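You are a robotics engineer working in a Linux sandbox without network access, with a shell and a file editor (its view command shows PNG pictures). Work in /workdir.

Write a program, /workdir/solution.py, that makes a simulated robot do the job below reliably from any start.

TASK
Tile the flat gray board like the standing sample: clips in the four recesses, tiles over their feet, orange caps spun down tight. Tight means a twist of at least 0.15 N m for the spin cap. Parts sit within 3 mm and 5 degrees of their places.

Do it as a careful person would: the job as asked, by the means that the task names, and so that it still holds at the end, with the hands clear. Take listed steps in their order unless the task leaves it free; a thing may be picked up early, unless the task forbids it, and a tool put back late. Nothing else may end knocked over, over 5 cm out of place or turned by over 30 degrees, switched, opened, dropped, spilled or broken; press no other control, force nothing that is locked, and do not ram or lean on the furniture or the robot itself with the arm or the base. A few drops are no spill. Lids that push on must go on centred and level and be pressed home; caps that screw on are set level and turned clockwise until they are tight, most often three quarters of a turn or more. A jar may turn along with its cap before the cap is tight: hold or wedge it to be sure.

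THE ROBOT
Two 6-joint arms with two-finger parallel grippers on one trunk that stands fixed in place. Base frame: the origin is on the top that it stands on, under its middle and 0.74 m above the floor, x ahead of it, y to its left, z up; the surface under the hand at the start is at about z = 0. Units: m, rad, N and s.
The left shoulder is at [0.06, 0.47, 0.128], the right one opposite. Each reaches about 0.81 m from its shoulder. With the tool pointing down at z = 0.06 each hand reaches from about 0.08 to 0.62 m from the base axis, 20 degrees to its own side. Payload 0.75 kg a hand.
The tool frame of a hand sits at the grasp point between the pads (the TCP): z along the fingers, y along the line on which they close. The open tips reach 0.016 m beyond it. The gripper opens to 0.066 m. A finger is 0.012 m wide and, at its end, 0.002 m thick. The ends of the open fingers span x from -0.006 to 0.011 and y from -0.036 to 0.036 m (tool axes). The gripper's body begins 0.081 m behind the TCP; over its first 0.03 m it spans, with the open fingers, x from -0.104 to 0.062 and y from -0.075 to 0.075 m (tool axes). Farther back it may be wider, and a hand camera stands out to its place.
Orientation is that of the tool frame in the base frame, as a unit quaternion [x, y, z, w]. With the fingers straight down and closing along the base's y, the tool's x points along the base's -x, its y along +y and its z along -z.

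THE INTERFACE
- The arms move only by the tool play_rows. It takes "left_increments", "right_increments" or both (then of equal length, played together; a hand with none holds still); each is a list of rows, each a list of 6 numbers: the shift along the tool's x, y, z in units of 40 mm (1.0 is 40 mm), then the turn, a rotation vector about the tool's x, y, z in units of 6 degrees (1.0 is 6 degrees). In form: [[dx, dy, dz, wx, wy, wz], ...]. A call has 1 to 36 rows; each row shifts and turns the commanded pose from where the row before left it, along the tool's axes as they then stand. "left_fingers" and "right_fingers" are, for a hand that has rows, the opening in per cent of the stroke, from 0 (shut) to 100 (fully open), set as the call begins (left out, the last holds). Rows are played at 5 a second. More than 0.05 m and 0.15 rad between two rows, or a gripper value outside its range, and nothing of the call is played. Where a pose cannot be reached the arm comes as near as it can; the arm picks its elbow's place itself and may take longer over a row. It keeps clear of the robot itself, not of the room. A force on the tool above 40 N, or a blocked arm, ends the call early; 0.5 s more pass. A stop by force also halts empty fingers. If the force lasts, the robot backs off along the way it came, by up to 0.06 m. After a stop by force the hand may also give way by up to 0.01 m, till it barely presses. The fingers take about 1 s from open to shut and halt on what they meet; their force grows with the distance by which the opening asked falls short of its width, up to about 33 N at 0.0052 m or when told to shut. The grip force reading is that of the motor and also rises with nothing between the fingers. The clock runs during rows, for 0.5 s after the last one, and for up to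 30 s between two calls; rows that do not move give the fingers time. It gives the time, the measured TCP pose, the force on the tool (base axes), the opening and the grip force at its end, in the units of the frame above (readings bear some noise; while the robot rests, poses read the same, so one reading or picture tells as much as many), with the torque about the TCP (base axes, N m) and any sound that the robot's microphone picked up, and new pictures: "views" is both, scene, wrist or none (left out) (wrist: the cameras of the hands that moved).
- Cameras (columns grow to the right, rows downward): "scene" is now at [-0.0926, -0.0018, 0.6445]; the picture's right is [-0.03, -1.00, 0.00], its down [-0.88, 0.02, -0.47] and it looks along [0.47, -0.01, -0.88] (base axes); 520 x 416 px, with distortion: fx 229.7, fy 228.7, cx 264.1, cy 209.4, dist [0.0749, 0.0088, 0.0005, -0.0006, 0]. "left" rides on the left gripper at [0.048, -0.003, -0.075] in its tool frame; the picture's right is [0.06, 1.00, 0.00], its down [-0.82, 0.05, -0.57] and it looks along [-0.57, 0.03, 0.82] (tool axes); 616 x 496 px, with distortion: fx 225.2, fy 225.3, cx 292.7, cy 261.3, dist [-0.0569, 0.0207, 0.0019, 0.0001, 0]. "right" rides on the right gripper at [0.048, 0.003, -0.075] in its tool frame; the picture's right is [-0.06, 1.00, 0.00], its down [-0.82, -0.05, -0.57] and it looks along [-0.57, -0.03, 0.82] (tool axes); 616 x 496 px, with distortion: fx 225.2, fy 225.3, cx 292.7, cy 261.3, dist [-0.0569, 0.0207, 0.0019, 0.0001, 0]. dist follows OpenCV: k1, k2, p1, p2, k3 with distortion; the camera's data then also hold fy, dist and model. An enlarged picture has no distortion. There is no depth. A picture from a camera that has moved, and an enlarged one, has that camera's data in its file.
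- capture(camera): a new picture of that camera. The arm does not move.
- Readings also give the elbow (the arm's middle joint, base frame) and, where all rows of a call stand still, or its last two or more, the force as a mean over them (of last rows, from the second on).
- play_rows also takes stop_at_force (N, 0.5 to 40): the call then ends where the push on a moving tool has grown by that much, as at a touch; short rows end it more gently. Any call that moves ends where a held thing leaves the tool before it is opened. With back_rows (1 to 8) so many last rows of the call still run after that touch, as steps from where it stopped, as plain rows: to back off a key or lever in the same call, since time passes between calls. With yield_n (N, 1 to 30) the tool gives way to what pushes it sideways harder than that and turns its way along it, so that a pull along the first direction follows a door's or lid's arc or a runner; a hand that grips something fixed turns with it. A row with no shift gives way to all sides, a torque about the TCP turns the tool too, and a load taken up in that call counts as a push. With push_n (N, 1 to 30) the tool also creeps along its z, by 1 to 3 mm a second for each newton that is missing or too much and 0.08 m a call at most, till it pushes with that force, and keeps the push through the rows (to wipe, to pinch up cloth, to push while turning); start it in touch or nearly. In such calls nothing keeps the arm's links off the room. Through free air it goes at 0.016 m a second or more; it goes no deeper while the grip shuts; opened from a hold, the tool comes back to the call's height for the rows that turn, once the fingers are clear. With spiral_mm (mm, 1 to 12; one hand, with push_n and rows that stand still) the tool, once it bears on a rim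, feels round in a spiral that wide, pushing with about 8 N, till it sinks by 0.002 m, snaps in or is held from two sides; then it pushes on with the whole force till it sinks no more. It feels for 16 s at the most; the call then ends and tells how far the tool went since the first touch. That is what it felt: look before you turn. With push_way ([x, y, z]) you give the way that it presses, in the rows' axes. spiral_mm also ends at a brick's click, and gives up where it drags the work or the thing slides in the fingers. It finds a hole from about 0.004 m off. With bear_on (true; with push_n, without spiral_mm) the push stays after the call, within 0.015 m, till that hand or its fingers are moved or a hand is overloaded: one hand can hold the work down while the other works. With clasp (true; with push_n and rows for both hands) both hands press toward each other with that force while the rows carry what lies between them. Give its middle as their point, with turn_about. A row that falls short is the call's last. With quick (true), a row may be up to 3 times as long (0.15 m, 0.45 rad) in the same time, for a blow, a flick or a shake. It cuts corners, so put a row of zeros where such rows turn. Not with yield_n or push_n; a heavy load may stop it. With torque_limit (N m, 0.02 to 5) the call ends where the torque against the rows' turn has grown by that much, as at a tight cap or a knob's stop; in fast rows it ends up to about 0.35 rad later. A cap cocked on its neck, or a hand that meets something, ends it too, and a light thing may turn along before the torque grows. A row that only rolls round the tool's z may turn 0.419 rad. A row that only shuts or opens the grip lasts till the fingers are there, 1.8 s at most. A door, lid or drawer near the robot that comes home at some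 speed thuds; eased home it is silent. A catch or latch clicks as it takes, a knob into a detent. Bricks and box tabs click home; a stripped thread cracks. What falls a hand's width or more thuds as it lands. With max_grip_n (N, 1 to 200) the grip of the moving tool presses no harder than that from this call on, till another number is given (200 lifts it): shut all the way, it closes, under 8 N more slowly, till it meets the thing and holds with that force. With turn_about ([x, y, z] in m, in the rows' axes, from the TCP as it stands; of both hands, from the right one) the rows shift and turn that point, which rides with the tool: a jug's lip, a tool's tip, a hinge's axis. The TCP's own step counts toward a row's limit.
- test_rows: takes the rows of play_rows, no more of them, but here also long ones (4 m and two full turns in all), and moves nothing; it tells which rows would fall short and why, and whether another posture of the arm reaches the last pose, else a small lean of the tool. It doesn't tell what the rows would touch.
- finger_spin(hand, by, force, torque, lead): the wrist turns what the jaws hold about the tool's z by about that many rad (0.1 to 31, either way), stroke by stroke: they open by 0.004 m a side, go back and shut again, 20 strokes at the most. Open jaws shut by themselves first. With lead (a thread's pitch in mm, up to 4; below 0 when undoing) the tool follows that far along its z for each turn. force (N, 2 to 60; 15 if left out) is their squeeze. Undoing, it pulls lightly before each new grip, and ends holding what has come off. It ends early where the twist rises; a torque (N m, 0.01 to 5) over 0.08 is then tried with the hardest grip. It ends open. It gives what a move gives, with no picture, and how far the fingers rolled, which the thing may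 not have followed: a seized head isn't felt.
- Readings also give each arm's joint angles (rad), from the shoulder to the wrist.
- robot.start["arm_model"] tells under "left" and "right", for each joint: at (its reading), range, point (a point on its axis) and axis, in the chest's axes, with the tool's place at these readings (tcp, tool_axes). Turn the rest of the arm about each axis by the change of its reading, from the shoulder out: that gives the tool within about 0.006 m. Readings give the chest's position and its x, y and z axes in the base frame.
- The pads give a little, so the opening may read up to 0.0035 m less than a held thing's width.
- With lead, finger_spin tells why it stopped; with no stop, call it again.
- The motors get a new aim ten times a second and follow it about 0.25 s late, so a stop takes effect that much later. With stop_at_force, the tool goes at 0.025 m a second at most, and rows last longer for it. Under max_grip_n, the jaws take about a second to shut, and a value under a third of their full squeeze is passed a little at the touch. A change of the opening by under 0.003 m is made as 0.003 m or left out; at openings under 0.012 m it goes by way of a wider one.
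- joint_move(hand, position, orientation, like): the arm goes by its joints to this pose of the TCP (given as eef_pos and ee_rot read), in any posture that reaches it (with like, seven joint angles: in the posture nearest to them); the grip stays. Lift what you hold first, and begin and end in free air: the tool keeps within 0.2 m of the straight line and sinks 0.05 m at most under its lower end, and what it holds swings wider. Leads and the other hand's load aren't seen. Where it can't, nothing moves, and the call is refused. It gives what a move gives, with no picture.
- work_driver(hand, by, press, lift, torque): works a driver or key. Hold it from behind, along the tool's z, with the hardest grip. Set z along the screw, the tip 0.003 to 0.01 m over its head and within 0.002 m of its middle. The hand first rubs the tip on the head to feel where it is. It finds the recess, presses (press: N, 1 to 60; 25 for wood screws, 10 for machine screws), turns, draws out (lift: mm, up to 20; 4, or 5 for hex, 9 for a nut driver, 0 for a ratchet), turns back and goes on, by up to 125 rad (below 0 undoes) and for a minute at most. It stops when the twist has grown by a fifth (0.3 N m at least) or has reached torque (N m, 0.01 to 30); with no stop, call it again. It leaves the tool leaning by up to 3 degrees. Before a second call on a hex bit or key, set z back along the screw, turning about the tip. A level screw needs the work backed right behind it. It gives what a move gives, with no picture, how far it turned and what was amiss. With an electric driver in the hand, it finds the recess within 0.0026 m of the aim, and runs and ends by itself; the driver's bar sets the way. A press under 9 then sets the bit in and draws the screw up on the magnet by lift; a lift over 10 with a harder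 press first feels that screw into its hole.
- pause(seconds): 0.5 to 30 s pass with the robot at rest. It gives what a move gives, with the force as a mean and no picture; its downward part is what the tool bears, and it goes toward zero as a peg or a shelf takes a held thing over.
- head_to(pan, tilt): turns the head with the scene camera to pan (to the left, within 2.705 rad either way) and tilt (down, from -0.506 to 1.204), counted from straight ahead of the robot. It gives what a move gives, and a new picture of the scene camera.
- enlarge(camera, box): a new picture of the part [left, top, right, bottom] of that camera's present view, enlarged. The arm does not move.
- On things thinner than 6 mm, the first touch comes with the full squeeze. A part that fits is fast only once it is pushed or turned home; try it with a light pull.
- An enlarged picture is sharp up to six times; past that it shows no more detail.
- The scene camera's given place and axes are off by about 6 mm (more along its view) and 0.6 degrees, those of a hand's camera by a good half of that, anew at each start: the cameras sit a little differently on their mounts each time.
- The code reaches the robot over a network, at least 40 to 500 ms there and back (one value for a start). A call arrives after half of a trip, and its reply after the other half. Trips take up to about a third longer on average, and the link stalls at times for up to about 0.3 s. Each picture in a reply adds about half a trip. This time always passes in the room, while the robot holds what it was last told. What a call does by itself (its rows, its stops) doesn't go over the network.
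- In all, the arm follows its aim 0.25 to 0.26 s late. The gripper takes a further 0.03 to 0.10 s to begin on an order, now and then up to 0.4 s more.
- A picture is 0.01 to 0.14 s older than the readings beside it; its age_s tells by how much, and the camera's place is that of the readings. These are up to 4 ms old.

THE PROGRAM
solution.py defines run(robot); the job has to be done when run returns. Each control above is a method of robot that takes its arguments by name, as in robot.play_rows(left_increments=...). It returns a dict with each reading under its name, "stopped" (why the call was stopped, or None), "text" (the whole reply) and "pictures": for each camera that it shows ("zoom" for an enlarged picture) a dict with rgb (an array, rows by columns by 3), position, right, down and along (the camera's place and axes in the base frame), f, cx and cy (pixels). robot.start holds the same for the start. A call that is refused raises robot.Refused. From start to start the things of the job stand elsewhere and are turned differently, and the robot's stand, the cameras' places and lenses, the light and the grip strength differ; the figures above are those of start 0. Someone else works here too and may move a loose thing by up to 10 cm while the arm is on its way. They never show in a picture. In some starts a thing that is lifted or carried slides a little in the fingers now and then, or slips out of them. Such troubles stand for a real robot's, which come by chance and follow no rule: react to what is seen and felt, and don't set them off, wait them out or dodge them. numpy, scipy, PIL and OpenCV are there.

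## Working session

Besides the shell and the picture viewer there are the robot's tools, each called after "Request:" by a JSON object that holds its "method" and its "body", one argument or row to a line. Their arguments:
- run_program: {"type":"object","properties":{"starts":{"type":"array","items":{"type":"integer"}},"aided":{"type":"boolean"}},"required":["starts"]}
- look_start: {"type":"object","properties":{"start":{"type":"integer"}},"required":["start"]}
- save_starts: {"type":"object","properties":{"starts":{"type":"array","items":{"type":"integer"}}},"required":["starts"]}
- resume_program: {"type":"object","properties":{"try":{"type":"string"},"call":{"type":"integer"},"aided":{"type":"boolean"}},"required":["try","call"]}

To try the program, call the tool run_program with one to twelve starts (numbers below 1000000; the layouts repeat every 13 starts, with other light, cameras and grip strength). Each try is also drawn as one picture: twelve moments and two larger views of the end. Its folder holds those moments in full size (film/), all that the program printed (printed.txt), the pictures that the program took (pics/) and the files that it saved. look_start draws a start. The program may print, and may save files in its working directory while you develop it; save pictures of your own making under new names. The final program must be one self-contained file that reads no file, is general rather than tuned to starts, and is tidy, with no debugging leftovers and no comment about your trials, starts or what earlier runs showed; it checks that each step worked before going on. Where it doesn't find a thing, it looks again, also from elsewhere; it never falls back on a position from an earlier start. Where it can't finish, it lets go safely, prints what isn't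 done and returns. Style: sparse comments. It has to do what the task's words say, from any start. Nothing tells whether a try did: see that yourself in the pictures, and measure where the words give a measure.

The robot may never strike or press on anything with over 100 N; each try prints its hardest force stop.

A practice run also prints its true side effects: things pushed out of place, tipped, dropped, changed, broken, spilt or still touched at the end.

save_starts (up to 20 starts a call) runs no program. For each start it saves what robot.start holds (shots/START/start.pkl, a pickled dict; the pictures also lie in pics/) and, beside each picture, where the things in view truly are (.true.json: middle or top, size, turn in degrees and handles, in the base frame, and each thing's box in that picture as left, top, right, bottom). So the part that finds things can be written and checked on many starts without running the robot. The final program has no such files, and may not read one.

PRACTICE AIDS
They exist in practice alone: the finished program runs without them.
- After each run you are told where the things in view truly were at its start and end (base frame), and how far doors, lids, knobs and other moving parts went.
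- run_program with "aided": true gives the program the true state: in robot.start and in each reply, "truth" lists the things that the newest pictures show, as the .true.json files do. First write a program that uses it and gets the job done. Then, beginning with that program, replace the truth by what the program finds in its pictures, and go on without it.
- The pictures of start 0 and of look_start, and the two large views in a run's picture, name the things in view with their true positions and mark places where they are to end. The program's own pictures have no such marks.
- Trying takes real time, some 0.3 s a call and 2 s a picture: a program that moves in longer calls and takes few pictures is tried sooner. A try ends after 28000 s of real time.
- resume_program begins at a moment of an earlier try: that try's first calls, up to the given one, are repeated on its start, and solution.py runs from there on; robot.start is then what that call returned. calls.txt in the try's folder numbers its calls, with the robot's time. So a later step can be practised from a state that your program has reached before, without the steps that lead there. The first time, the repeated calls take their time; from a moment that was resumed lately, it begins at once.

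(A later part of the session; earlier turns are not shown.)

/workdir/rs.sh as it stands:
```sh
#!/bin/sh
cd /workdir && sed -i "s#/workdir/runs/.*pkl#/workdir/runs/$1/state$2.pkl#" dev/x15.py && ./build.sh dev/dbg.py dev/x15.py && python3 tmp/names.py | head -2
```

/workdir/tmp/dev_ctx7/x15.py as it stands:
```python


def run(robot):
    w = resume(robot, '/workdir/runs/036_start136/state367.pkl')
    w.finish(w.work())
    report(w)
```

```bash
cd /workdir && sed -n 300,600p dev/p6.py; cat dev/main.py dev/x15.py dev/chaos.py dev/x9.py dev/x7.py final.py
```

```text
        if not ways:
            raise Trouble('no hand can push a long tile into place')
        _, arm, grip, _ = ways[0]
        hand, arm.opening = grip.T, OPEN
        tip = apply(inv(hand), (0, (hand @ TIP)[1, 3], 0))
        self.travel(arm, hover(part.kind, start, hand))
        arm.glide(up(start @ hand, 0.016))
        arm.settle(up(start @ hand, 0.012), 1.5 * MM, 5 * MM, tip)
        arm.settle(start @ hand, 2 * MM, 1.5 * MM, tip)
        ST(arm, start @ hand, 'beside', tip)
        arm.glide(shift(side * MM) @ end @ hand, 3 * MM)
        ST(arm, end @ hand, 'pushed', tip)
        for _ in range(5):
            move, turn = arm.miss(end @ hand, tip)
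            if side * move[0] < 0.7 * MM:
                break
            arm.trim(move * [0.8, 0.5, abs(move[2]) > 1.5 * MM], turn, tip)
            ST(arm, end @ hand, 'pushed', tip)
        arm.glide(shift(side * 6 * MM, 0, 2 * MM) @ arm.tool)
        arm.glide(up(arm.tool, 0.05))
        part.T = flat(side * ROW_PITCH, part.T[1, 3], BOARD_TOP, round(yaw_of(part.T) / np.pi) * np.pi)

    def mount_cap(self, clip):
        arm, part, grip, place = self.fetch('cap', shift(*clip.T[:2, 3], THREAD_START))
        entry = STEM_TOP - THREAD_START
        self.carry(arm, drawn_back(place @ grip.T, PEEK) @ inv(grip.T), entry + 12 * MM)
        view = arm.view(apply(clip.T, box(-0.015, 0.015, -0.015, 0.015, CLIP_H, CLIP_H)))
        view = view.without([apply(arm.tool @ part.in_hand, s) for s in solids('cap')], 6)
        fit = Fit([view], stem_marks, clip.T, doubt((2, 2, 0.1), (0.05, 0.05, 2)), (2.5, 1.5, 1, 0.6, 0.6))
        LOG('stem', unnudge(inv(clip.T) @ fit.T) * U, fit.share, fit.count, view=view, fit=fit)
        TRUTH(self, arm, 'clip', fit.T)
        if fit.count > 22:
            clip.T = lying(fit.T, FLOOR)
        place = shift(*(clip.T - place)[:2, 3]) @ place
        arm.glide(up(place @ inv(part.in_hand), entry + 9 * MM), 8 * MM)
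        for dy, dx in SEARCH:
            self.align(arm, shift(dx, dy, entry + 5 * MM) @ place, (1.0 * MM, 0.5 * MM), 3.5 * MM)
            if self.sink(arm, shift(dx, dy, entry - 7 * MM) @ place) < 3 * MM:
                break
            self.check_hold(arm)
        else:
            raise Trouble('a cap does not go over its stem')
        self.align(arm, up(place, 8 * MM), 1.0 * MM, 5 * MM)
        self.sink(arm, up(place, 5 * MM))  # a cap that meets the thread while held jolts the clip and the tiles
        self.release(arm, grip.opening)
        part.T = place
        return part

    def spin(self, cap, angles, stop_above=-1.0):
        """Turns a cap stroke by stroke till it is tight or has come down to a height; tells whether it is tight."""
        arm = min(self.arms, key=lambda a: apart(a.shoulder, cap.T))
        clip, tight = self.nearest('clip', cap.T), False
        arm.opening = CAP_OPENING
        self.travel(arm, arm.upright(lying(clip.T, CARRY), -angles[0] / 2))
        for angle in angles:
            arm.play([np.r_[arm.aim[:5], a] for a in np.linspace(arm.aim[5], -angle / 2, 5)[1:]], 0.41)
            self.measure_cap(arm, cap)
            if cap.T[2, 3] < TILE_TOP + stop_above:
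                break
            arm.settle(arm.upright(lying(clip.T, cap.T[2, 3] + 13 * MM), -angle / 2), 0.7 * MM, 3 * MM, ROLL_AXIS)
            ST(arm, arm.upright(lying(clip.T, cap.T[2, 3] + 13 * MM), -angle / 2), 'ready', ROLL_AXIS)
            tight = self.stroke(arm, cap, angle)
            if tight:
                break
        arm.glide(up(arm.tool, CARRY - apply(arm.tool, ROLL_AXIS)[2]), within=8 * MM)
        self.measure_cap(arm, cap)
        ALL(self, arm)
        return tight

    def stroke(self, arm, cap, angle):
        """Grips a cap and rolls the wrist along its thread. A hand that lagged would lift the clip out of its recess,
        so it bears down; at the tiles only lightly, since the cap would drag them."""
        gap = max(cap.T[2, 3] - TILE_TOP - MM, 0)
        press = np.clip((2.4 if gap > 2.4 * MM else 0.5) - arm.force[2], 0, 4) * 1.2 * MM
        arm.fingers(0)
        if not self.holds(arm, cap):
            raise Trouble('the fingers missed a cap')
        down = (arm.joints_for(up(arm.tool, -MM)) - arm.q) / MM
        aims = [arm.aim + ROLL * a + down * (min(abs(a) * 4, 1) * press + min(a / (2 * np.pi) * PITCH, gap))
                for a in np.linspace(0, angle, 36)[1:]]
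        stopped = arm.play(aims, torque_limit=TIGHT) if angle > 0 else arm.play(aims)
        ST(arm, None, 'turned', ROLL_AXIS); LOG('        ', arm.q[5], arm.reply[arm.hand + '_torque'])
        cap.twist = self.borne_twist(arm) if stopped else 0.0
        arm.opening = CAP_OPENING
        arm.play([arm.aim - down * press * (not stopped)] * 2)
        arm.anchor()
        return cap.twist > FIRM - 0.03

    def measure_cap(self, arm, cap):
        heights = [shift(z=z * MM) for z in (-3, 3, -6, 6, -10)]
        fit = self.sight(arm, cap, doubt((1.5, 1.5, 2), (1.5, 1.5, 0.1)), (3, 2, 1, 1), tries=heights)
        cap.T = (fit or self.lose(cap, 'is not to be seen on its stem')).T
        cap.T = lying(cap.T, cap.T[2, 3])
        TRUTH(self, arm, 'cap', cap.T)

    @staticmethod
    def borne_twist(arm):
        """Leans on the held cap a little at a time, till it bears well over the twist that counts as tight."""
        felt = [0.0, arm.twist]
        while min(felt[-2:]) < FIRM and len(felt) < 30 and arm.q[5] < HIGHEST[5]:
            arm.play([arm.aim + ROLL * np.clip((FIRM + 0.04 - arm.twist) / 5, 0.015, 0.06) * (arm.twist < FIRM + 0.03)] * 2)
            felt.append(arm.twist)
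        LOG('        twist', felt)
        return max(map(min, itertools.pairwise(felt)))

    def nearest(self, kind, T):
        return min((p for p in self.parts if p.kind == kind), key=lambda p: apart(p.T, T))

    def long_tiles(self):
        return {np.sign(p.done.x): p for p in self.parts if p.done and p.done.layer == 2}

    def cap_on(self, x, y):
        return next((p for p in self.parts if p.kind == 'cap' and apart(p.T, shift(x, y)) < 12 * MM
                     and tilt_of(p.T) < 12 * DEG and p.T[2, 3] < STEM_TOP - 8 * MM), None)

    def cap_clip(self, _, x, y):
        """Mounts a cap and spins it nearly down, shuts the joint if that has opened it, then tightens the cap."""
        cap = self.cap_on(x, y) or self.mount_cap(self.nearest('clip', shift(x, y)))
        tight = self.spin(cap, [STROKE] * 9, stop_above=2.5 * MM)
        if not tight and not any(p.done and p.kind == 'cap' and p.done.x == x for p in self.parts):
            self.close_joint(self.long_tiles()[np.sign(x)])
        if not (tight or self.spin(cap, [STROKE] * 4)):
            raise Trouble('a cap did not spin down tight')
        if cap.T[2, 3] > TILE_TOP + 2.7 * MM:
            self.spin(cap, [-STROKE] * 2)
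            raise Trouble('a cap went tight too early')
        return cap

    def mend_joints(self):
        """Where a long tile has crept out under its caps, eases them off and pushes it back; they are then due again."""
        for side, tile in self.long_tiles().items():
            if self.creep(tile) > (1.8 + 0.25 * self.mended) * MM and self.mended < 5:
                LOG('EASE OFF')
                print(f'Setback: a {tile.kind} tile has crept out under its caps.')
                self.mended += 1
                for cap in [p for p in self.parts if p.kind == 'cap' and p.done and p.done.x * side > 0]:
                    cap.done = None
                    self.spin(cap, [-2.2])
                self.close_joint(tile)

    @property
    def clamped(self):
        return any(self.cap_on(*r) for r in RECESSES)

    def strays(self):
        mounted = [self.cap_on(*r) for r in RECESSES]
        return [p for p in self.parts if not p.done and p.on_board and p not in mounted]

    def in_place(self, view, part):
        """Whether a view shows a fitted part where it belongs; None if too much of it is covered."""
        step = part.done
        before = [p for p in self.parts if p is not part and (p.kind not in TILE_LENGTH or not p.done)
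                  and not (part.kind == 'cap' and p.kind == 'clip')]
        view = view.without([hull for p in before for hull in p.hulls()])
        if overlap(view, part.kind, part.T)[1] < 0.45:
            return None
        tiles = [hull for p in self.parts if p.kind in TILE_LENGTH for hull in p.hulls()]
        marks = {'clip': standing_marks(tiles), 'cap': cap_marks}.get(part.kind) or tile_marks(part.kind, crowded=True)
        fit = Fit([view], marks, part.T, doubt((2, 2, 0.3), (0.2, 0.2, 2)), (3, 2, 1.5, 1.5), 5)
        LOG('inspect', part.kind, fit.T[:2, 3] * 1000, 'yaw %.1f share %.2f n %d' % (wrap(yaw_of(fit.T), np.pi) / DEG, fit.share, fit.count), view=view if fit.share < 0.8 else None, fit=fit)
        if len(fit.marks) < 7:
            return None
        square = part.kind not in TILE_LENGTH or abs(wrap(yaw_of(fit.T), np.pi)) < (4.5 if self.clamped else 2.2) * DEG
        return fit.share > 0.6 and square and apart(fit.T, shift(step.x, step.y)) < 2.8 * MM

    def inspect(self):
        """Looks over what is built, closely where in doubt. What has shifted is done again, with all that lies over it."""
        self.find_missing()
        if self.strays():
            return
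        self.park_both()
        view = self.scene_zoom(box(-0.11, 0.11, -0.135, 0.135, BOARD_TOP, STEM_TOP))
        self.faults = []
        for part in sorted((p for p in self.parts if p.done), key=lambda p: -p.done.layer):
            if part.done is None or self.in_place(view, part) in (True, None):
                continue
            if any(self.in_place(arm.view(surroundings(part.kind, part.T)), part) for arm in self.look_over(part.T)):
                continue
            LOG('DISPLACED', part.kind)
            print(f'Setback: a {part.kind} part has shifted.')
            if self.clamped:
                self.faults.append(part.done)
                continue
            self.parts.remove(part)
            for other in self.parts:
                if other.done and other.done.layer > part.done.layer:
                    other.done = None
            self.find_missing()

    def let_go(self):
        """Frees the hands and lifts them clear."""
        for arm in self.arms:
            if arm.held and self.holds(arm, arm.held):
                with contextlib.suppress(Trouble):
                    self.put_aside(arm)
            if arm.held:
                self.parts.remove(arm.held)
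                arm.held = None
            with contextlib.suppress(Trouble):
                if arm.tool[2, 3] < 0.13 or arm.width < arm.opening - 5 * MM or not arm.opening:
                    arm.fingers(max(arm.opening, min(arm.width + 12 * MM, OPEN)))
                    arm.glide(up(arm.tool, max(0.13 - arm.tool[2, 3], 0)))

    def prepare(self):
        """Finds the board, reads the sample and gets to know the arms, unless that is done."""
        if not self.steps:
            self.locate_board()
            self.steps = [Step(0, 'seat_clip', 'clip', *r) for r in sorted(RECESSES, key=lambda r: -r[1])]
            self.steps += [Step(1, 'lay_half', self.read_sample(0, y), 0, y) for y in (HALF_Y, -HALF_Y)]
            self.steps += [Step(2, 'lay_long', self.read_sample(x, 0), x, 0) for x in (ROW_PITCH, -ROW_PITCH)]
            self.steps += [Step(3, 'cap_clip', 'cap', *r) for r in sorted(RECESSES, key=lambda r: -r[0] * r[1])]
            self.wanted = {step.kind for step in self.steps}
            self.search(self.head_views())
        for arm in self.arms:
            if len(arm.sightings) < 4:
                self.calibrate(arm)

    def left_to_do(self):
        return [step for step in self.steps if not any(p.done == step for p in self.parts)]

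    def advance(self, step):
        """Does a step, or first takes off the board what does not belong there; tells whether to look all over again."""
        if self.strays():
            self.clear_away(self.strays())
            return True
        getattr(self, step.action)(step.kind, step.x, step.y).done = step
        if step.kind == 'cap':
            self.mend_joints()
        return all(other.layer != step.layer for other in self.left_to_do())

    def work(self):
        """Goes through the steps; gives the trouble that made it stop short, if any."""
        failures, unsure = collections.Counter(), True
        for _ in range(70):
            checkpoint(self)
            try:
                self.prepare()
                if unsure:
                    self.inspect()
                if not self.left_to_do():
                    return None
                LOG('STEP', *self.left_to_do()[0])
                unsure = self.advance(self.left_to_do()[0])
            except Trouble as trouble:
                LOG('TROUBLE', trouble)
                print(f'Setback: {trouble}.')
                checkpoint(self)
                self.let_go()
                step, unsure = next(iter(self.left_to_do()), None), True
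                failures[step] += 1
                if failures[step] > 6:
                    return trouble
        return 'too many steps had to be done over'

    def finish(self, trouble):
        """Takes the hands away and tells how tight the caps are and what is not done."""
        for arm in self.arms:
            with contextlib.suppress(Trouble):
                self.park(arm)
        twists = [f'{p.twist:.2f}' for p in self.parts if p.kind == 'cap' and p.done]
        if twists:
            print(f'The caps bore twists of {", ".join(twists)} N m.')
        if trouble:
            print(f'Stopped, since {trouble}.')
        if not self.steps:
            print('Not done: the whole job.')
        for label, steps in (('Not done', self.left_to_do()), ('Seems out of place', self.faults)):
            for step in steps:
                print(f'{label}: the {step.kind} part at ({step.x / MM:.0f}, {step.y / MM:.0f}) mm from the middle of the board.')


def run(robot):
    job = Job(robot)
    try:
        trouble = job.work()
    except Exception as error:
        trouble = f'something unforeseen went wrong ({error!r})'
        job.let_go()
    job.finish(trouble)


def run(robot):
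    w = resume(robot, '/workdir/runs/049_start170/state680.pkl')
    w.finish(w.work())
    report(w)
def chaos(w, p, most, kinds=('clip', 'cap', 'red', 'yellow', 'white'), late=0.0):
    rng = np.random.default_rng(int(w.robot.start['pictures']['scene']['rgb'].sum()) % 100000 + w.robot.calls)
    count = collections.Counter()
    plain = Workplace.drive
    def drive(self, arm, goal):
        if arm.held and arm.held.kind in kinds and count[arm.held.kind] < most and rng.random() < p:
            count[arm.held.kind] += 1
            arm.anchor()
            poses = route(arm, goal, self.blocks())
            if poses:
                k = max(1, int(len(poses) * rng.uniform(late, 1.05)))
                arm.follow(poses[:k])
                keep = arm.opening = min(arm.width + 8 * MM, OPEN)
                arm.follow((poses[k:k + 3] + poses[-1:] * 3)[:3])
                arm.fingers(0)
                LOG('CHAOS', arm.held.kind, arm.tool[:3, 3] * 1000); print('chaos', arm.held.kind)
                raise Trouble('dropped on purpose')
        plain(self, arm, goal)
    Workplace.drive = drive


def run(robot):
    w = Job(Counting(robot))
    w.prepare()
    chaos(w, 0.5, 2, late=0.5)
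    w.finish(w.work())
    report(w)


def run(robot):
    w = Job(Counting(robot))
    w.finish(w.work())
    report(w)
import ast, re
text = ''.join(open(f'/workdir/dev/{n}.py').read() for n in 'p1 p2 p3 p4 p5 p6 main'.split())
debug = re.compile(r'\s*(if best: \[LOG|(LOG|ST|TRUTH|ALL|KEEP|checkpoint)\()')
text = ''.join(l for l in text.splitlines(True) if not debug.match(l))
ast.parse(text)
assert not re.search(r'\b(LOG|ST|TRUTH|ALL|KEEP|U|checkpoint|truth|pickle|open)\b(?![ ](fingers|bench))\(', text)
open('/workdir/solution.py', 'w').write(text)
print(len(text.splitlines()), 'lines; longest', max(map(len, text.splitlines())))
```

```bash
cd /workdir && ls runs/049_start166/*.pkl | head -30; ./rs.sh 049_start166 247; tail -5 solution.py
```

```text
runs/049_start166/close01.pkl
runs/049_start166/close02.pkl
runs/049_start166/close03.pkl
runs/049_start166/close04.pkl
runs/049_start166/close05.pkl
runs/049_start166/close06.pkl
runs/049_start166/close07.pkl
runs/049_start166/moves.pkl
runs/049_start166/state127.pkl
runs/049_start166/state129.pkl
runs/049_start166/state173.pkl
runs/049_start166/state192.pkl
runs/049_start166/state213.pkl
runs/049_start166/state245.pkl
runs/049_start166/state247.pkl
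runs/049_start166/state264.pkl
runs/049_start166/state265.pkl
runs/049_start166/state266.pkl
runs/049_start166/state267.pkl
runs/049_start166/state268.pkl
runs/049_start166/state269.pkl
runs/049_start166/state41.pkl
runs/049_start166/state56.pkl
runs/049_start166/state58.pkl
runs/049_start166/state94.pkl
undefined set()
self attrs undefined set()

def run(robot):
    w = resume(robot, '/workdir/runs/049_start166/state247.pkl')
    w.finish(w.work())
    report(w)
```

Request:
{"method": "resume_program", "body": {
  "try": "049_start166",
  "call": 247,
  "aided": true
}}

```text
start 166: the program ran to its end; ended at 1467 s after 620 calls; force stops 0; side effects: none; picture: runs/051_start166/film.png
truly, at the start (base frame, m): red half tile middle [0.254, -0.539, 0.005], turned 152.0 degrees; yellow half tile middle [0.156, -0.249, 0.005], turned -42.0 degrees; white long tile middle [0.151, 0.18, 0.005], turned -179.0 degrees; white long tile middle [0.511, 0.231, 0.005], turned -176.0 degrees; leveling clip middle [0.465, -0.056, 0.022], turned -141.0 degrees; leveling clip middle [0.52, -0.422, 0.022], turned -23.0 degrees; leveling clip middle [0.378, -0.509, 0.022], turned 113.0 degrees; leveling clip middle [0.372, -0.44, 0.022], turned 164.0 degrees; spin cap middle [0.443, -0.347, 0.013], turned 0.0 degrees; spin cap middle [0.513, -0.619, 0.013], turned 49.0 degrees; spin cap middle [0.416, -0.263, 0.013], turned -141.0 degrees; spin cap middle [0.522, -0.327, 0.013], turned 174.0 degrees; grey long tile middle [0.325, 0.21, 0.005], turned -90.0 degrees; green half tile middle [0.255, -0.415, 0.005], turned 0.0 degrees
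truly, at the end (base frame, m): red half tile middle [0.32, -0.039, 0.021], turned 90.0 degrees; yellow half tile middle [0.319, -0.16, 0.021], turned -90.0 degrees; white long tile middle [0.258, -0.099, 0.021], turned 89.0 degrees; white long tile middle [0.381, -0.1, 0.021], turned 89.0 degrees; leveling clip middle [0.35, -0.171, 0.035], turned -91.0 degrees; leveling clip middle [0.288, -0.17, 0.035], turned 89.0 degrees; leveling clip middle [0.351, -0.03, 0.035], turned -93.0 degrees; leveling clip middle [0.289, -0.031, 0.035], turned -93.0 degrees; spin cap middle [0.288, -0.17, 0.039], turned 23.0 degrees; spin cap middle [0.351, -0.03, 0.039], turned 106.0 degrees; spin cap middle [0.289, -0.031, 0.039], turned 120.0 degrees; spin cap middle [0.35, -0.171, 0.039], turned -129.0 degrees; green half tile middle [0.255, -0.415, 0.005], turned 0.0 degrees; grey long tile middle [0.325, 0.21, 0.005], turned -90.0 degrees
The caps bore twists of 0.32, 0.30, 0.31, 0.31 N m.
```

```bash
cd /workdir && ls runs | tail -3 && ./rs.sh 049_start168 989; tail -5 solution.py; grep -n "TROUBLE\|CHAOS\|STEP\|DISPL" runs/049_start168/log.txt | tail -30
```

```text
049_start173
050_start170
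051_start166
undefined set()
self attrs undefined set()

def run(robot):
    w = resume(robot, '/workdir/runs/049_start168/state989.pkl')
    w.finish(w.work())
    report(w)
263: STEP 2 lay_long white 0.062 0
275: STEP 2 lay_long white 0.062 0
287: STEP 2 lay_long white 0.062 0
299: STEP 2 lay_long white 0.062 0
315: STEP 2 lay_long white 0.062 0
337: STEP 2 lay_long white -0.062 0
372: STEP 3 cap_clip cap 0.031 0.07
429: STEP 3 cap_clip cap -0.031 -0.07
435: CHAOS cap [ 46.99 -79.37  99.44]
436: TROUBLE dropped on purpose
452: STEP 3 cap_clip cap -0.031 -0.07
458: CHAOS cap [-14.88 -45.42  99.56]
459: TROUBLE dropped on purpose
467: STEP 3 cap_clip cap -0.031 -0.07
485: STEP 3 cap_clip cap -0.031 -0.07
542: STEP 3 cap_clip cap 0.031 -0.07
598: STEP 3 cap_clip cap -0.031 0.07
602: TROUBLE a cap part is no longer in its place
610: STEP 3 cap_clip cap -0.031 0.07
611: TROUBLE no hand can get at a cap part
614: STEP 3 cap_clip cap -0.031 0.07
615: TROUBLE no hand can get at a cap part
618: STEP 3 cap_clip cap -0.031 0.07
619: TROUBLE no hand can get at a cap part
622: STEP 3 cap_clip cap -0.031 0.07
623: TROUBLE no hand can get at a cap part
626: STEP 3 cap_clip cap -0.031 0.07
627: TROUBLE no hand can get at a cap part
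630: STEP 3 cap_clip cap -0.031 0.07
631: TROUBLE no hand can get at a cap part
```

Request:
{"method": "resume_program", "body": {
  "try": "049_start168",
  "call": 989,
  "aided": true
}}

```text
start 168: the program ran to its end; ended at 1815 s after 172 calls; force stops 0; side effects: none; picture: runs/052_start168/film.png
truly, at the start (base frame, m): red half tile middle [0.274, -0.429, 0.005], turned -179.0 degrees; yellow half tile middle [0.234, -0.219, 0.005], turned -7.0 degrees; white long tile middle [0.086, 0.243, 0.005], turned 119.0 degrees; white long tile middle [0.534, 0.35, 0.005], turned 158.0 degrees; leveling clip middle [0.18, -0.068, 0.022], turned -139.0 degrees; leveling clip middle [0.397, -0.179, 0.022], turned 136.0 degrees; leveling clip middle [0.346, -0.243, 0.022], turned 3.0 degrees; leveling clip middle [0.561, -0.264, 0.022], turned 160.0 degrees; spin cap middle [0.401, -0.412, 0.013], turned 122.0 degrees; spin cap middle [0.46, -0.118, 0.013], turned -19.0 degrees; spin cap middle [0.474, -0.178, 0.013], turned 99.0 degrees; spin cap middle [0.556, -0.358, 0.013], turned -110.0 degrees; green half tile middle [0.255, -0.315, 0.005], turned 0.0 degrees; grey long tile middle [0.325, 0.31, 0.005], turned -90.0 degrees
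truly, at the end (base frame, m): red half tile middle [0.32, 0.061, 0.021], turned 90.0 degrees; yellow half tile middle [0.32, -0.061, 0.021], turned -91.0 degrees; white long tile middle [0.259, 0.001, 0.021], turned 90.0 degrees; white long tile middle [0.382, -0.001, 0.021], turned -91.0 degrees; leveling clip middle [0.351, 0.071, 0.035], turned -91.0 degrees; leveling clip middle [0.289, -0.069, 0.035], turned -91.0 degrees; leveling clip middle [0.29, 0.07, 0.035], turned 86.0 degrees; leveling clip middle [0.351, -0.07, 0.035], turned -93.0 degrees; spin cap middle [0.351, 0.071, 0.039], turned 15.0 degrees; spin cap middle [0.351, -0.07, 0.039], turned -154.0 degrees; spin cap middle [0.289, -0.069, 0.039], turned 26.0 degrees; spin cap middle [0.29, 0.07, 0.039], turned 149.0 degrees; green half tile middle [0.255, -0.315, 0.005], turned 0.0 degrees; grey long tile middle [0.325, 0.31, 0.005], turned -90.0 degrees
The caps bore twists of 0.29, 0.32, 0.29, 0.29 N m.
```

```bash
cd /workdir && ./rs.sh 049_start169 926; tail -4 solution.py; grep -n "TROUBLE\|CHAOS\|STEP\|DISPL" runs/049_start169/log.txt | tail -22
```

```text
undefined set()
self attrs undefined set()
def run(robot):
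    w = resume(robot, '/workdir/runs/049_start169/state926.pkl')
    w.finish(w.work())
    report(w)
349: TROUBLE dropped on purpose
364: STEP 3 cap_clip cap 0.031 0.07
377: CHAOS cap [ 38.34  23.42 105.76]
378: TROUBLE dropped on purpose
385: STEP 3 cap_clip cap 0.031 0.07
403: STEP 3 cap_clip cap 0.031 0.07
448: STEP 3 cap_clip cap -0.031 -0.07
493: STEP 3 cap_clip cap 0.031 -0.07
537: STEP 3 cap_clip cap -0.031 0.07
542: TROUBLE a cap part got away from the fingers
558: STEP 3 cap_clip cap -0.031 0.07
563: TROUBLE a cap part got away from the fingers
579: STEP 3 cap_clip cap -0.031 0.07
584: TROUBLE a cap part got away from the fingers
599: STEP 3 cap_clip cap -0.031 0.07
604: TROUBLE a cap part got away from the fingers
623: STEP 3 cap_clip cap -0.031 0.07
626: TROUBLE a cap part is no longer in its place
641: STEP 3 cap_clip cap -0.031 0.07
646: TROUBLE a cap part got away from the fingers
662: STEP 3 cap_clip cap -0.031 0.07
667: TROUBLE a cap part got away from the fingers
```

Request:
{"method": "resume_program", "body": {
  "try": "049_start169",
  "call": 926,
  "aided": true
}}

```text
start 169: the program ran to its end; ended at 1985 s after 198 calls; force stops 0; side effects: none; picture: runs/053_start169/film.png
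truly, at the start (base frame, m): red half tile middle [0.305, -0.379, 0.005], turned 169.0 degrees; yellow half tile middle [0.165, -0.045, 0.005], turned -63.0 degrees; white long tile middle [0.081, 0.187, 0.005], turned 62.0 degrees; white long tile middle [0.49, 0.388, 0.005], turned 90.0 degrees; leveling clip middle [0.465, -0.205, 0.022], turned -134.0 degrees; leveling clip middle [0.479, -0.043, 0.022], turned 137.0 degrees; leveling clip middle [0.486, -0.263, 0.022], turned 108.0 degrees; leveling clip middle [0.416, -0.099, 0.022], turned -52.0 degrees; spin cap middle [0.363, -0.253, 0.013], turned 38.0 degrees; spin cap middle [0.479, 0.1, 0.013], turned -147.0 degrees; spin cap middle [0.493, -0.143, 0.013], turned 138.0 degrees; spin cap middle [0.51, -0.335, 0.013], turned -76.0 degrees; green half tile middle [0.255, -0.215, 0.005], turned 0.0 degrees; grey long tile middle [0.325, 0.41, 0.005], turned -90.0 degrees
truly, at the end (base frame, m): red half tile middle [0.321, 0.16, 0.021], turned 90.0 degrees; yellow half tile middle [0.32, 0.038, 0.021], turned 89.0 degrees; white long tile middle [0.383, 0.1, 0.021], turned 89.0 degrees; white long tile middle [0.259, 0.101, 0.021], turned 90.0 degrees; leveling clip middle [0.35, 0.03, 0.035], turned -93.0 degrees; leveling clip middle [0.351, 0.17, 0.035], turned 90.0 degrees; leveling clip middle [0.289, 0.03, 0.035], turned 88.0 degrees; leveling clip middle [0.289, 0.17, 0.035], turned -94.0 degrees; spin cap middle [0.289, 0.03, 0.039], turned 113.0 degrees; spin cap middle [0.289, 0.17, 0.039], turned 143.0 degrees; spin cap middle [0.351, 0.17, 0.039], turned 164.0 degrees; spin cap middle [0.35, 0.03, 0.039], turned 89.0 degrees; grey long tile middle [0.325, 0.41, 0.005], turned -90.0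 degrees; green half tile middle [0.255, -0.215, 0.005], turned 0.0 degrees
Setback: a cap part is no longer in its place.
The caps bore twists of 0.29, 0.31, 0.29, 0.30 N m.
```

```bash
cd /workdir && ./rs.sh 049_start172 442; tail -4 solution.py; grep -n "TROUBLE\|CHAOS\|STEP\|DISPL" runs/049_start172/log.txt | tail -32
```

```text
undefined set()
self attrs undefined set()
def run(robot):
    w = resume(robot, '/workdir/runs/049_start172/state442.pkl')
    w.finish(w.work())
    report(w)
203: STEP 2 lay_long white 0.062 0
225: STEP 2 lay_long white -0.062 0
231: CHAOS white [-31.78  19.83  99.6 ]
232: TROUBLE dropped on purpose
240: STEP 2 lay_long white -0.062 0
245: TROUBLE a white part got away from the fingers
253: STEP 2 lay_long white -0.062 0
272: STEP 2 lay_long white -0.062 0
309: STEP 3 cap_clip cap 0.031 0.07
370: TROUBLE a cap went tight too early
380: DISPLACED red
384: STEP 3 cap_clip cap 0.031 0.07
413: TROUBLE a cap went tight too early
420: DISPLACED white
427: DISPLACED red
431: STEP 3 cap_clip cap 0.031 0.07
460: TROUBLE a cap went tight too early
467: DISPLACED white
474: DISPLACED red
478: STEP 3 cap_clip cap 0.031 0.07
511: STEP 3 cap_clip cap 0.031 0.07
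531: STEP 3 cap_clip cap -0.031 -0.07
537: CHAOS cap [-16.27 -42.02  98.52]
538: TROUBLE dropped on purpose
546: STEP 3 cap_clip cap -0.031 -0.07
553: CHAOS cap [ -21.84 -199.62  101.05]
554: TROUBLE dropped on purpose
570: DISPLACED red
574: STEP 3 cap_clip cap -0.031 -0.07
631: STEP 3 cap_clip cap 0.031 -0.07
687: STEP 3 cap_clip cap -0.031 0.07
754: DISPLACED red
```

Request:
{"method": "resume_program", "body": {
  "try": "049_start172",
  "call": 442,
  "aided": true
}}

```text
start 172: the program ran to its end; ended at 1676 s after 611 calls; force stops 0; side effects: none; picture: runs/054_start172/film.png
truly, at the start (base frame, m): red half tile middle [0.458, -0.479, 0.005], turned 93.0 degrees; yellow half tile middle [0.299, -0.293, 0.005], turned -18.0 degrees; white long tile middle [0.168, 0.152, 0.005], turned 91.0 degrees; white long tile middle [0.494, 0.208, 0.005], turned -114.0 degrees; leveling clip middle [0.179, -0.266, 0.022], turned 40.0 degrees; leveling clip middle [0.074, -0.293, 0.022], turned -167.0 degrees; leveling clip middle [0.329, -0.489, 0.022], turned -118.0 degrees; leveling clip middle [0.426, -0.57, 0.022], turned -86.0 degrees; spin cap middle [0.476, 0.005, 0.013], turned -16.0 degrees; spin cap middle [0.468, -0.29, 0.013], turned -28.0 degrees; spin cap middle [0.467, -0.172, 0.013], turned -179.0 degrees; spin cap middle [0.298, -0.62, 0.013], turned -140.0 degrees; green half tile middle [0.255, -0.415, 0.005], turned 0.0 degrees; grey long tile middle [0.325, 0.21, 0.005], turned -90.0 degrees
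truly, at the end (base frame, m): red half tile middle [0.319, -0.039, 0.021], turned 91.0 degrees; yellow half tile middle [0.319, -0.161, 0.021], turned 90.0 degrees; white long tile middle [0.258, -0.099, 0.021], turned 90.0 degrees; white long tile middle [0.381, -0.1, 0.021], turned -91.0 degrees; leveling clip middle [0.35, -0.171, 0.035], turned 90.0 degrees; leveling clip middle [0.288, -0.171, 0.035], turned -90.0 degrees; leveling clip middle [0.351, -0.03, 0.035], turned -93.0 degrees; leveling clip middle [0.288, -0.029, 0.035], turned 89.0 degrees; spin cap middle [0.288, -0.029, 0.039], turned -53.0 degrees; spin cap middle [0.288, -0.171, 0.039], turned 72.0 degrees; spin cap middle [0.35, -0.171, 0.039], turned 51.0 degrees; spin cap middle [0.351, -0.03, 0.039], turned -62.0 degrees; green half tile middle [0.255, -0.415, 0.005], turned 0.0 degrees; grey long tile middle [0.325, 0.21, 0.005], turned -90.0 degrees
Setback: a white part has shifted.
Setback: a red part has shifted.
The caps bore twists of 0.30, 0.31, 0.30, 0.32 N m.
```

```bash
cd /workdir && python3 final.py && python3 tmp/names.py && cp solution.py tmp/solution_run055.py && awk 'length>125{print FILENAME": "FNR": "length}' solution.py; grep -n "print(" solution.py; grep -nE "open\(|pickle|truth|LOG|import " solution.py; python3 -m pyflakes solution.py 2>&1 | head
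```

```text
1845 lines; longest 130
undefined set()
self attrs undefined set()
unused ['run', 'seat_clip', 'lay_half', 'lay_long', 'cap_clip']
solution.py: 1104: 126
solution.py: 1130: 126
solution.py: 1135: 130
solution.py: 1181: 128
solution.py: 1255: 126
solution.py: 1418: 130
solution.py: 1835: 130
1706:                print(f'Setback: a {tile.kind} tile has crept out under its caps.')
1750:            print(f'Setback: a {part.kind} part has shifted.')
1813:                print(f'Setback: {trouble}.')
1828:            print(f'The caps bore twists of {", ".join(twists)} N m.')
1830:            print(f'Stopped, since {trouble}.')
1832:            print('Not done: the whole job.')
1835:                print(f'{label}: the {step.kind} part at ({step.x / MM:.0f}, {step.y / MM:.0f}) mm from the middle of the board.')
6:import collections
7:import contextlib
8:import copy
9:import itertools
11:import cv2
12:import numpy as np
13:from scipy.optimize import least_squares
14:from scipy.spatial.transform import Rotation
python3.13: No module named pyflakes
```

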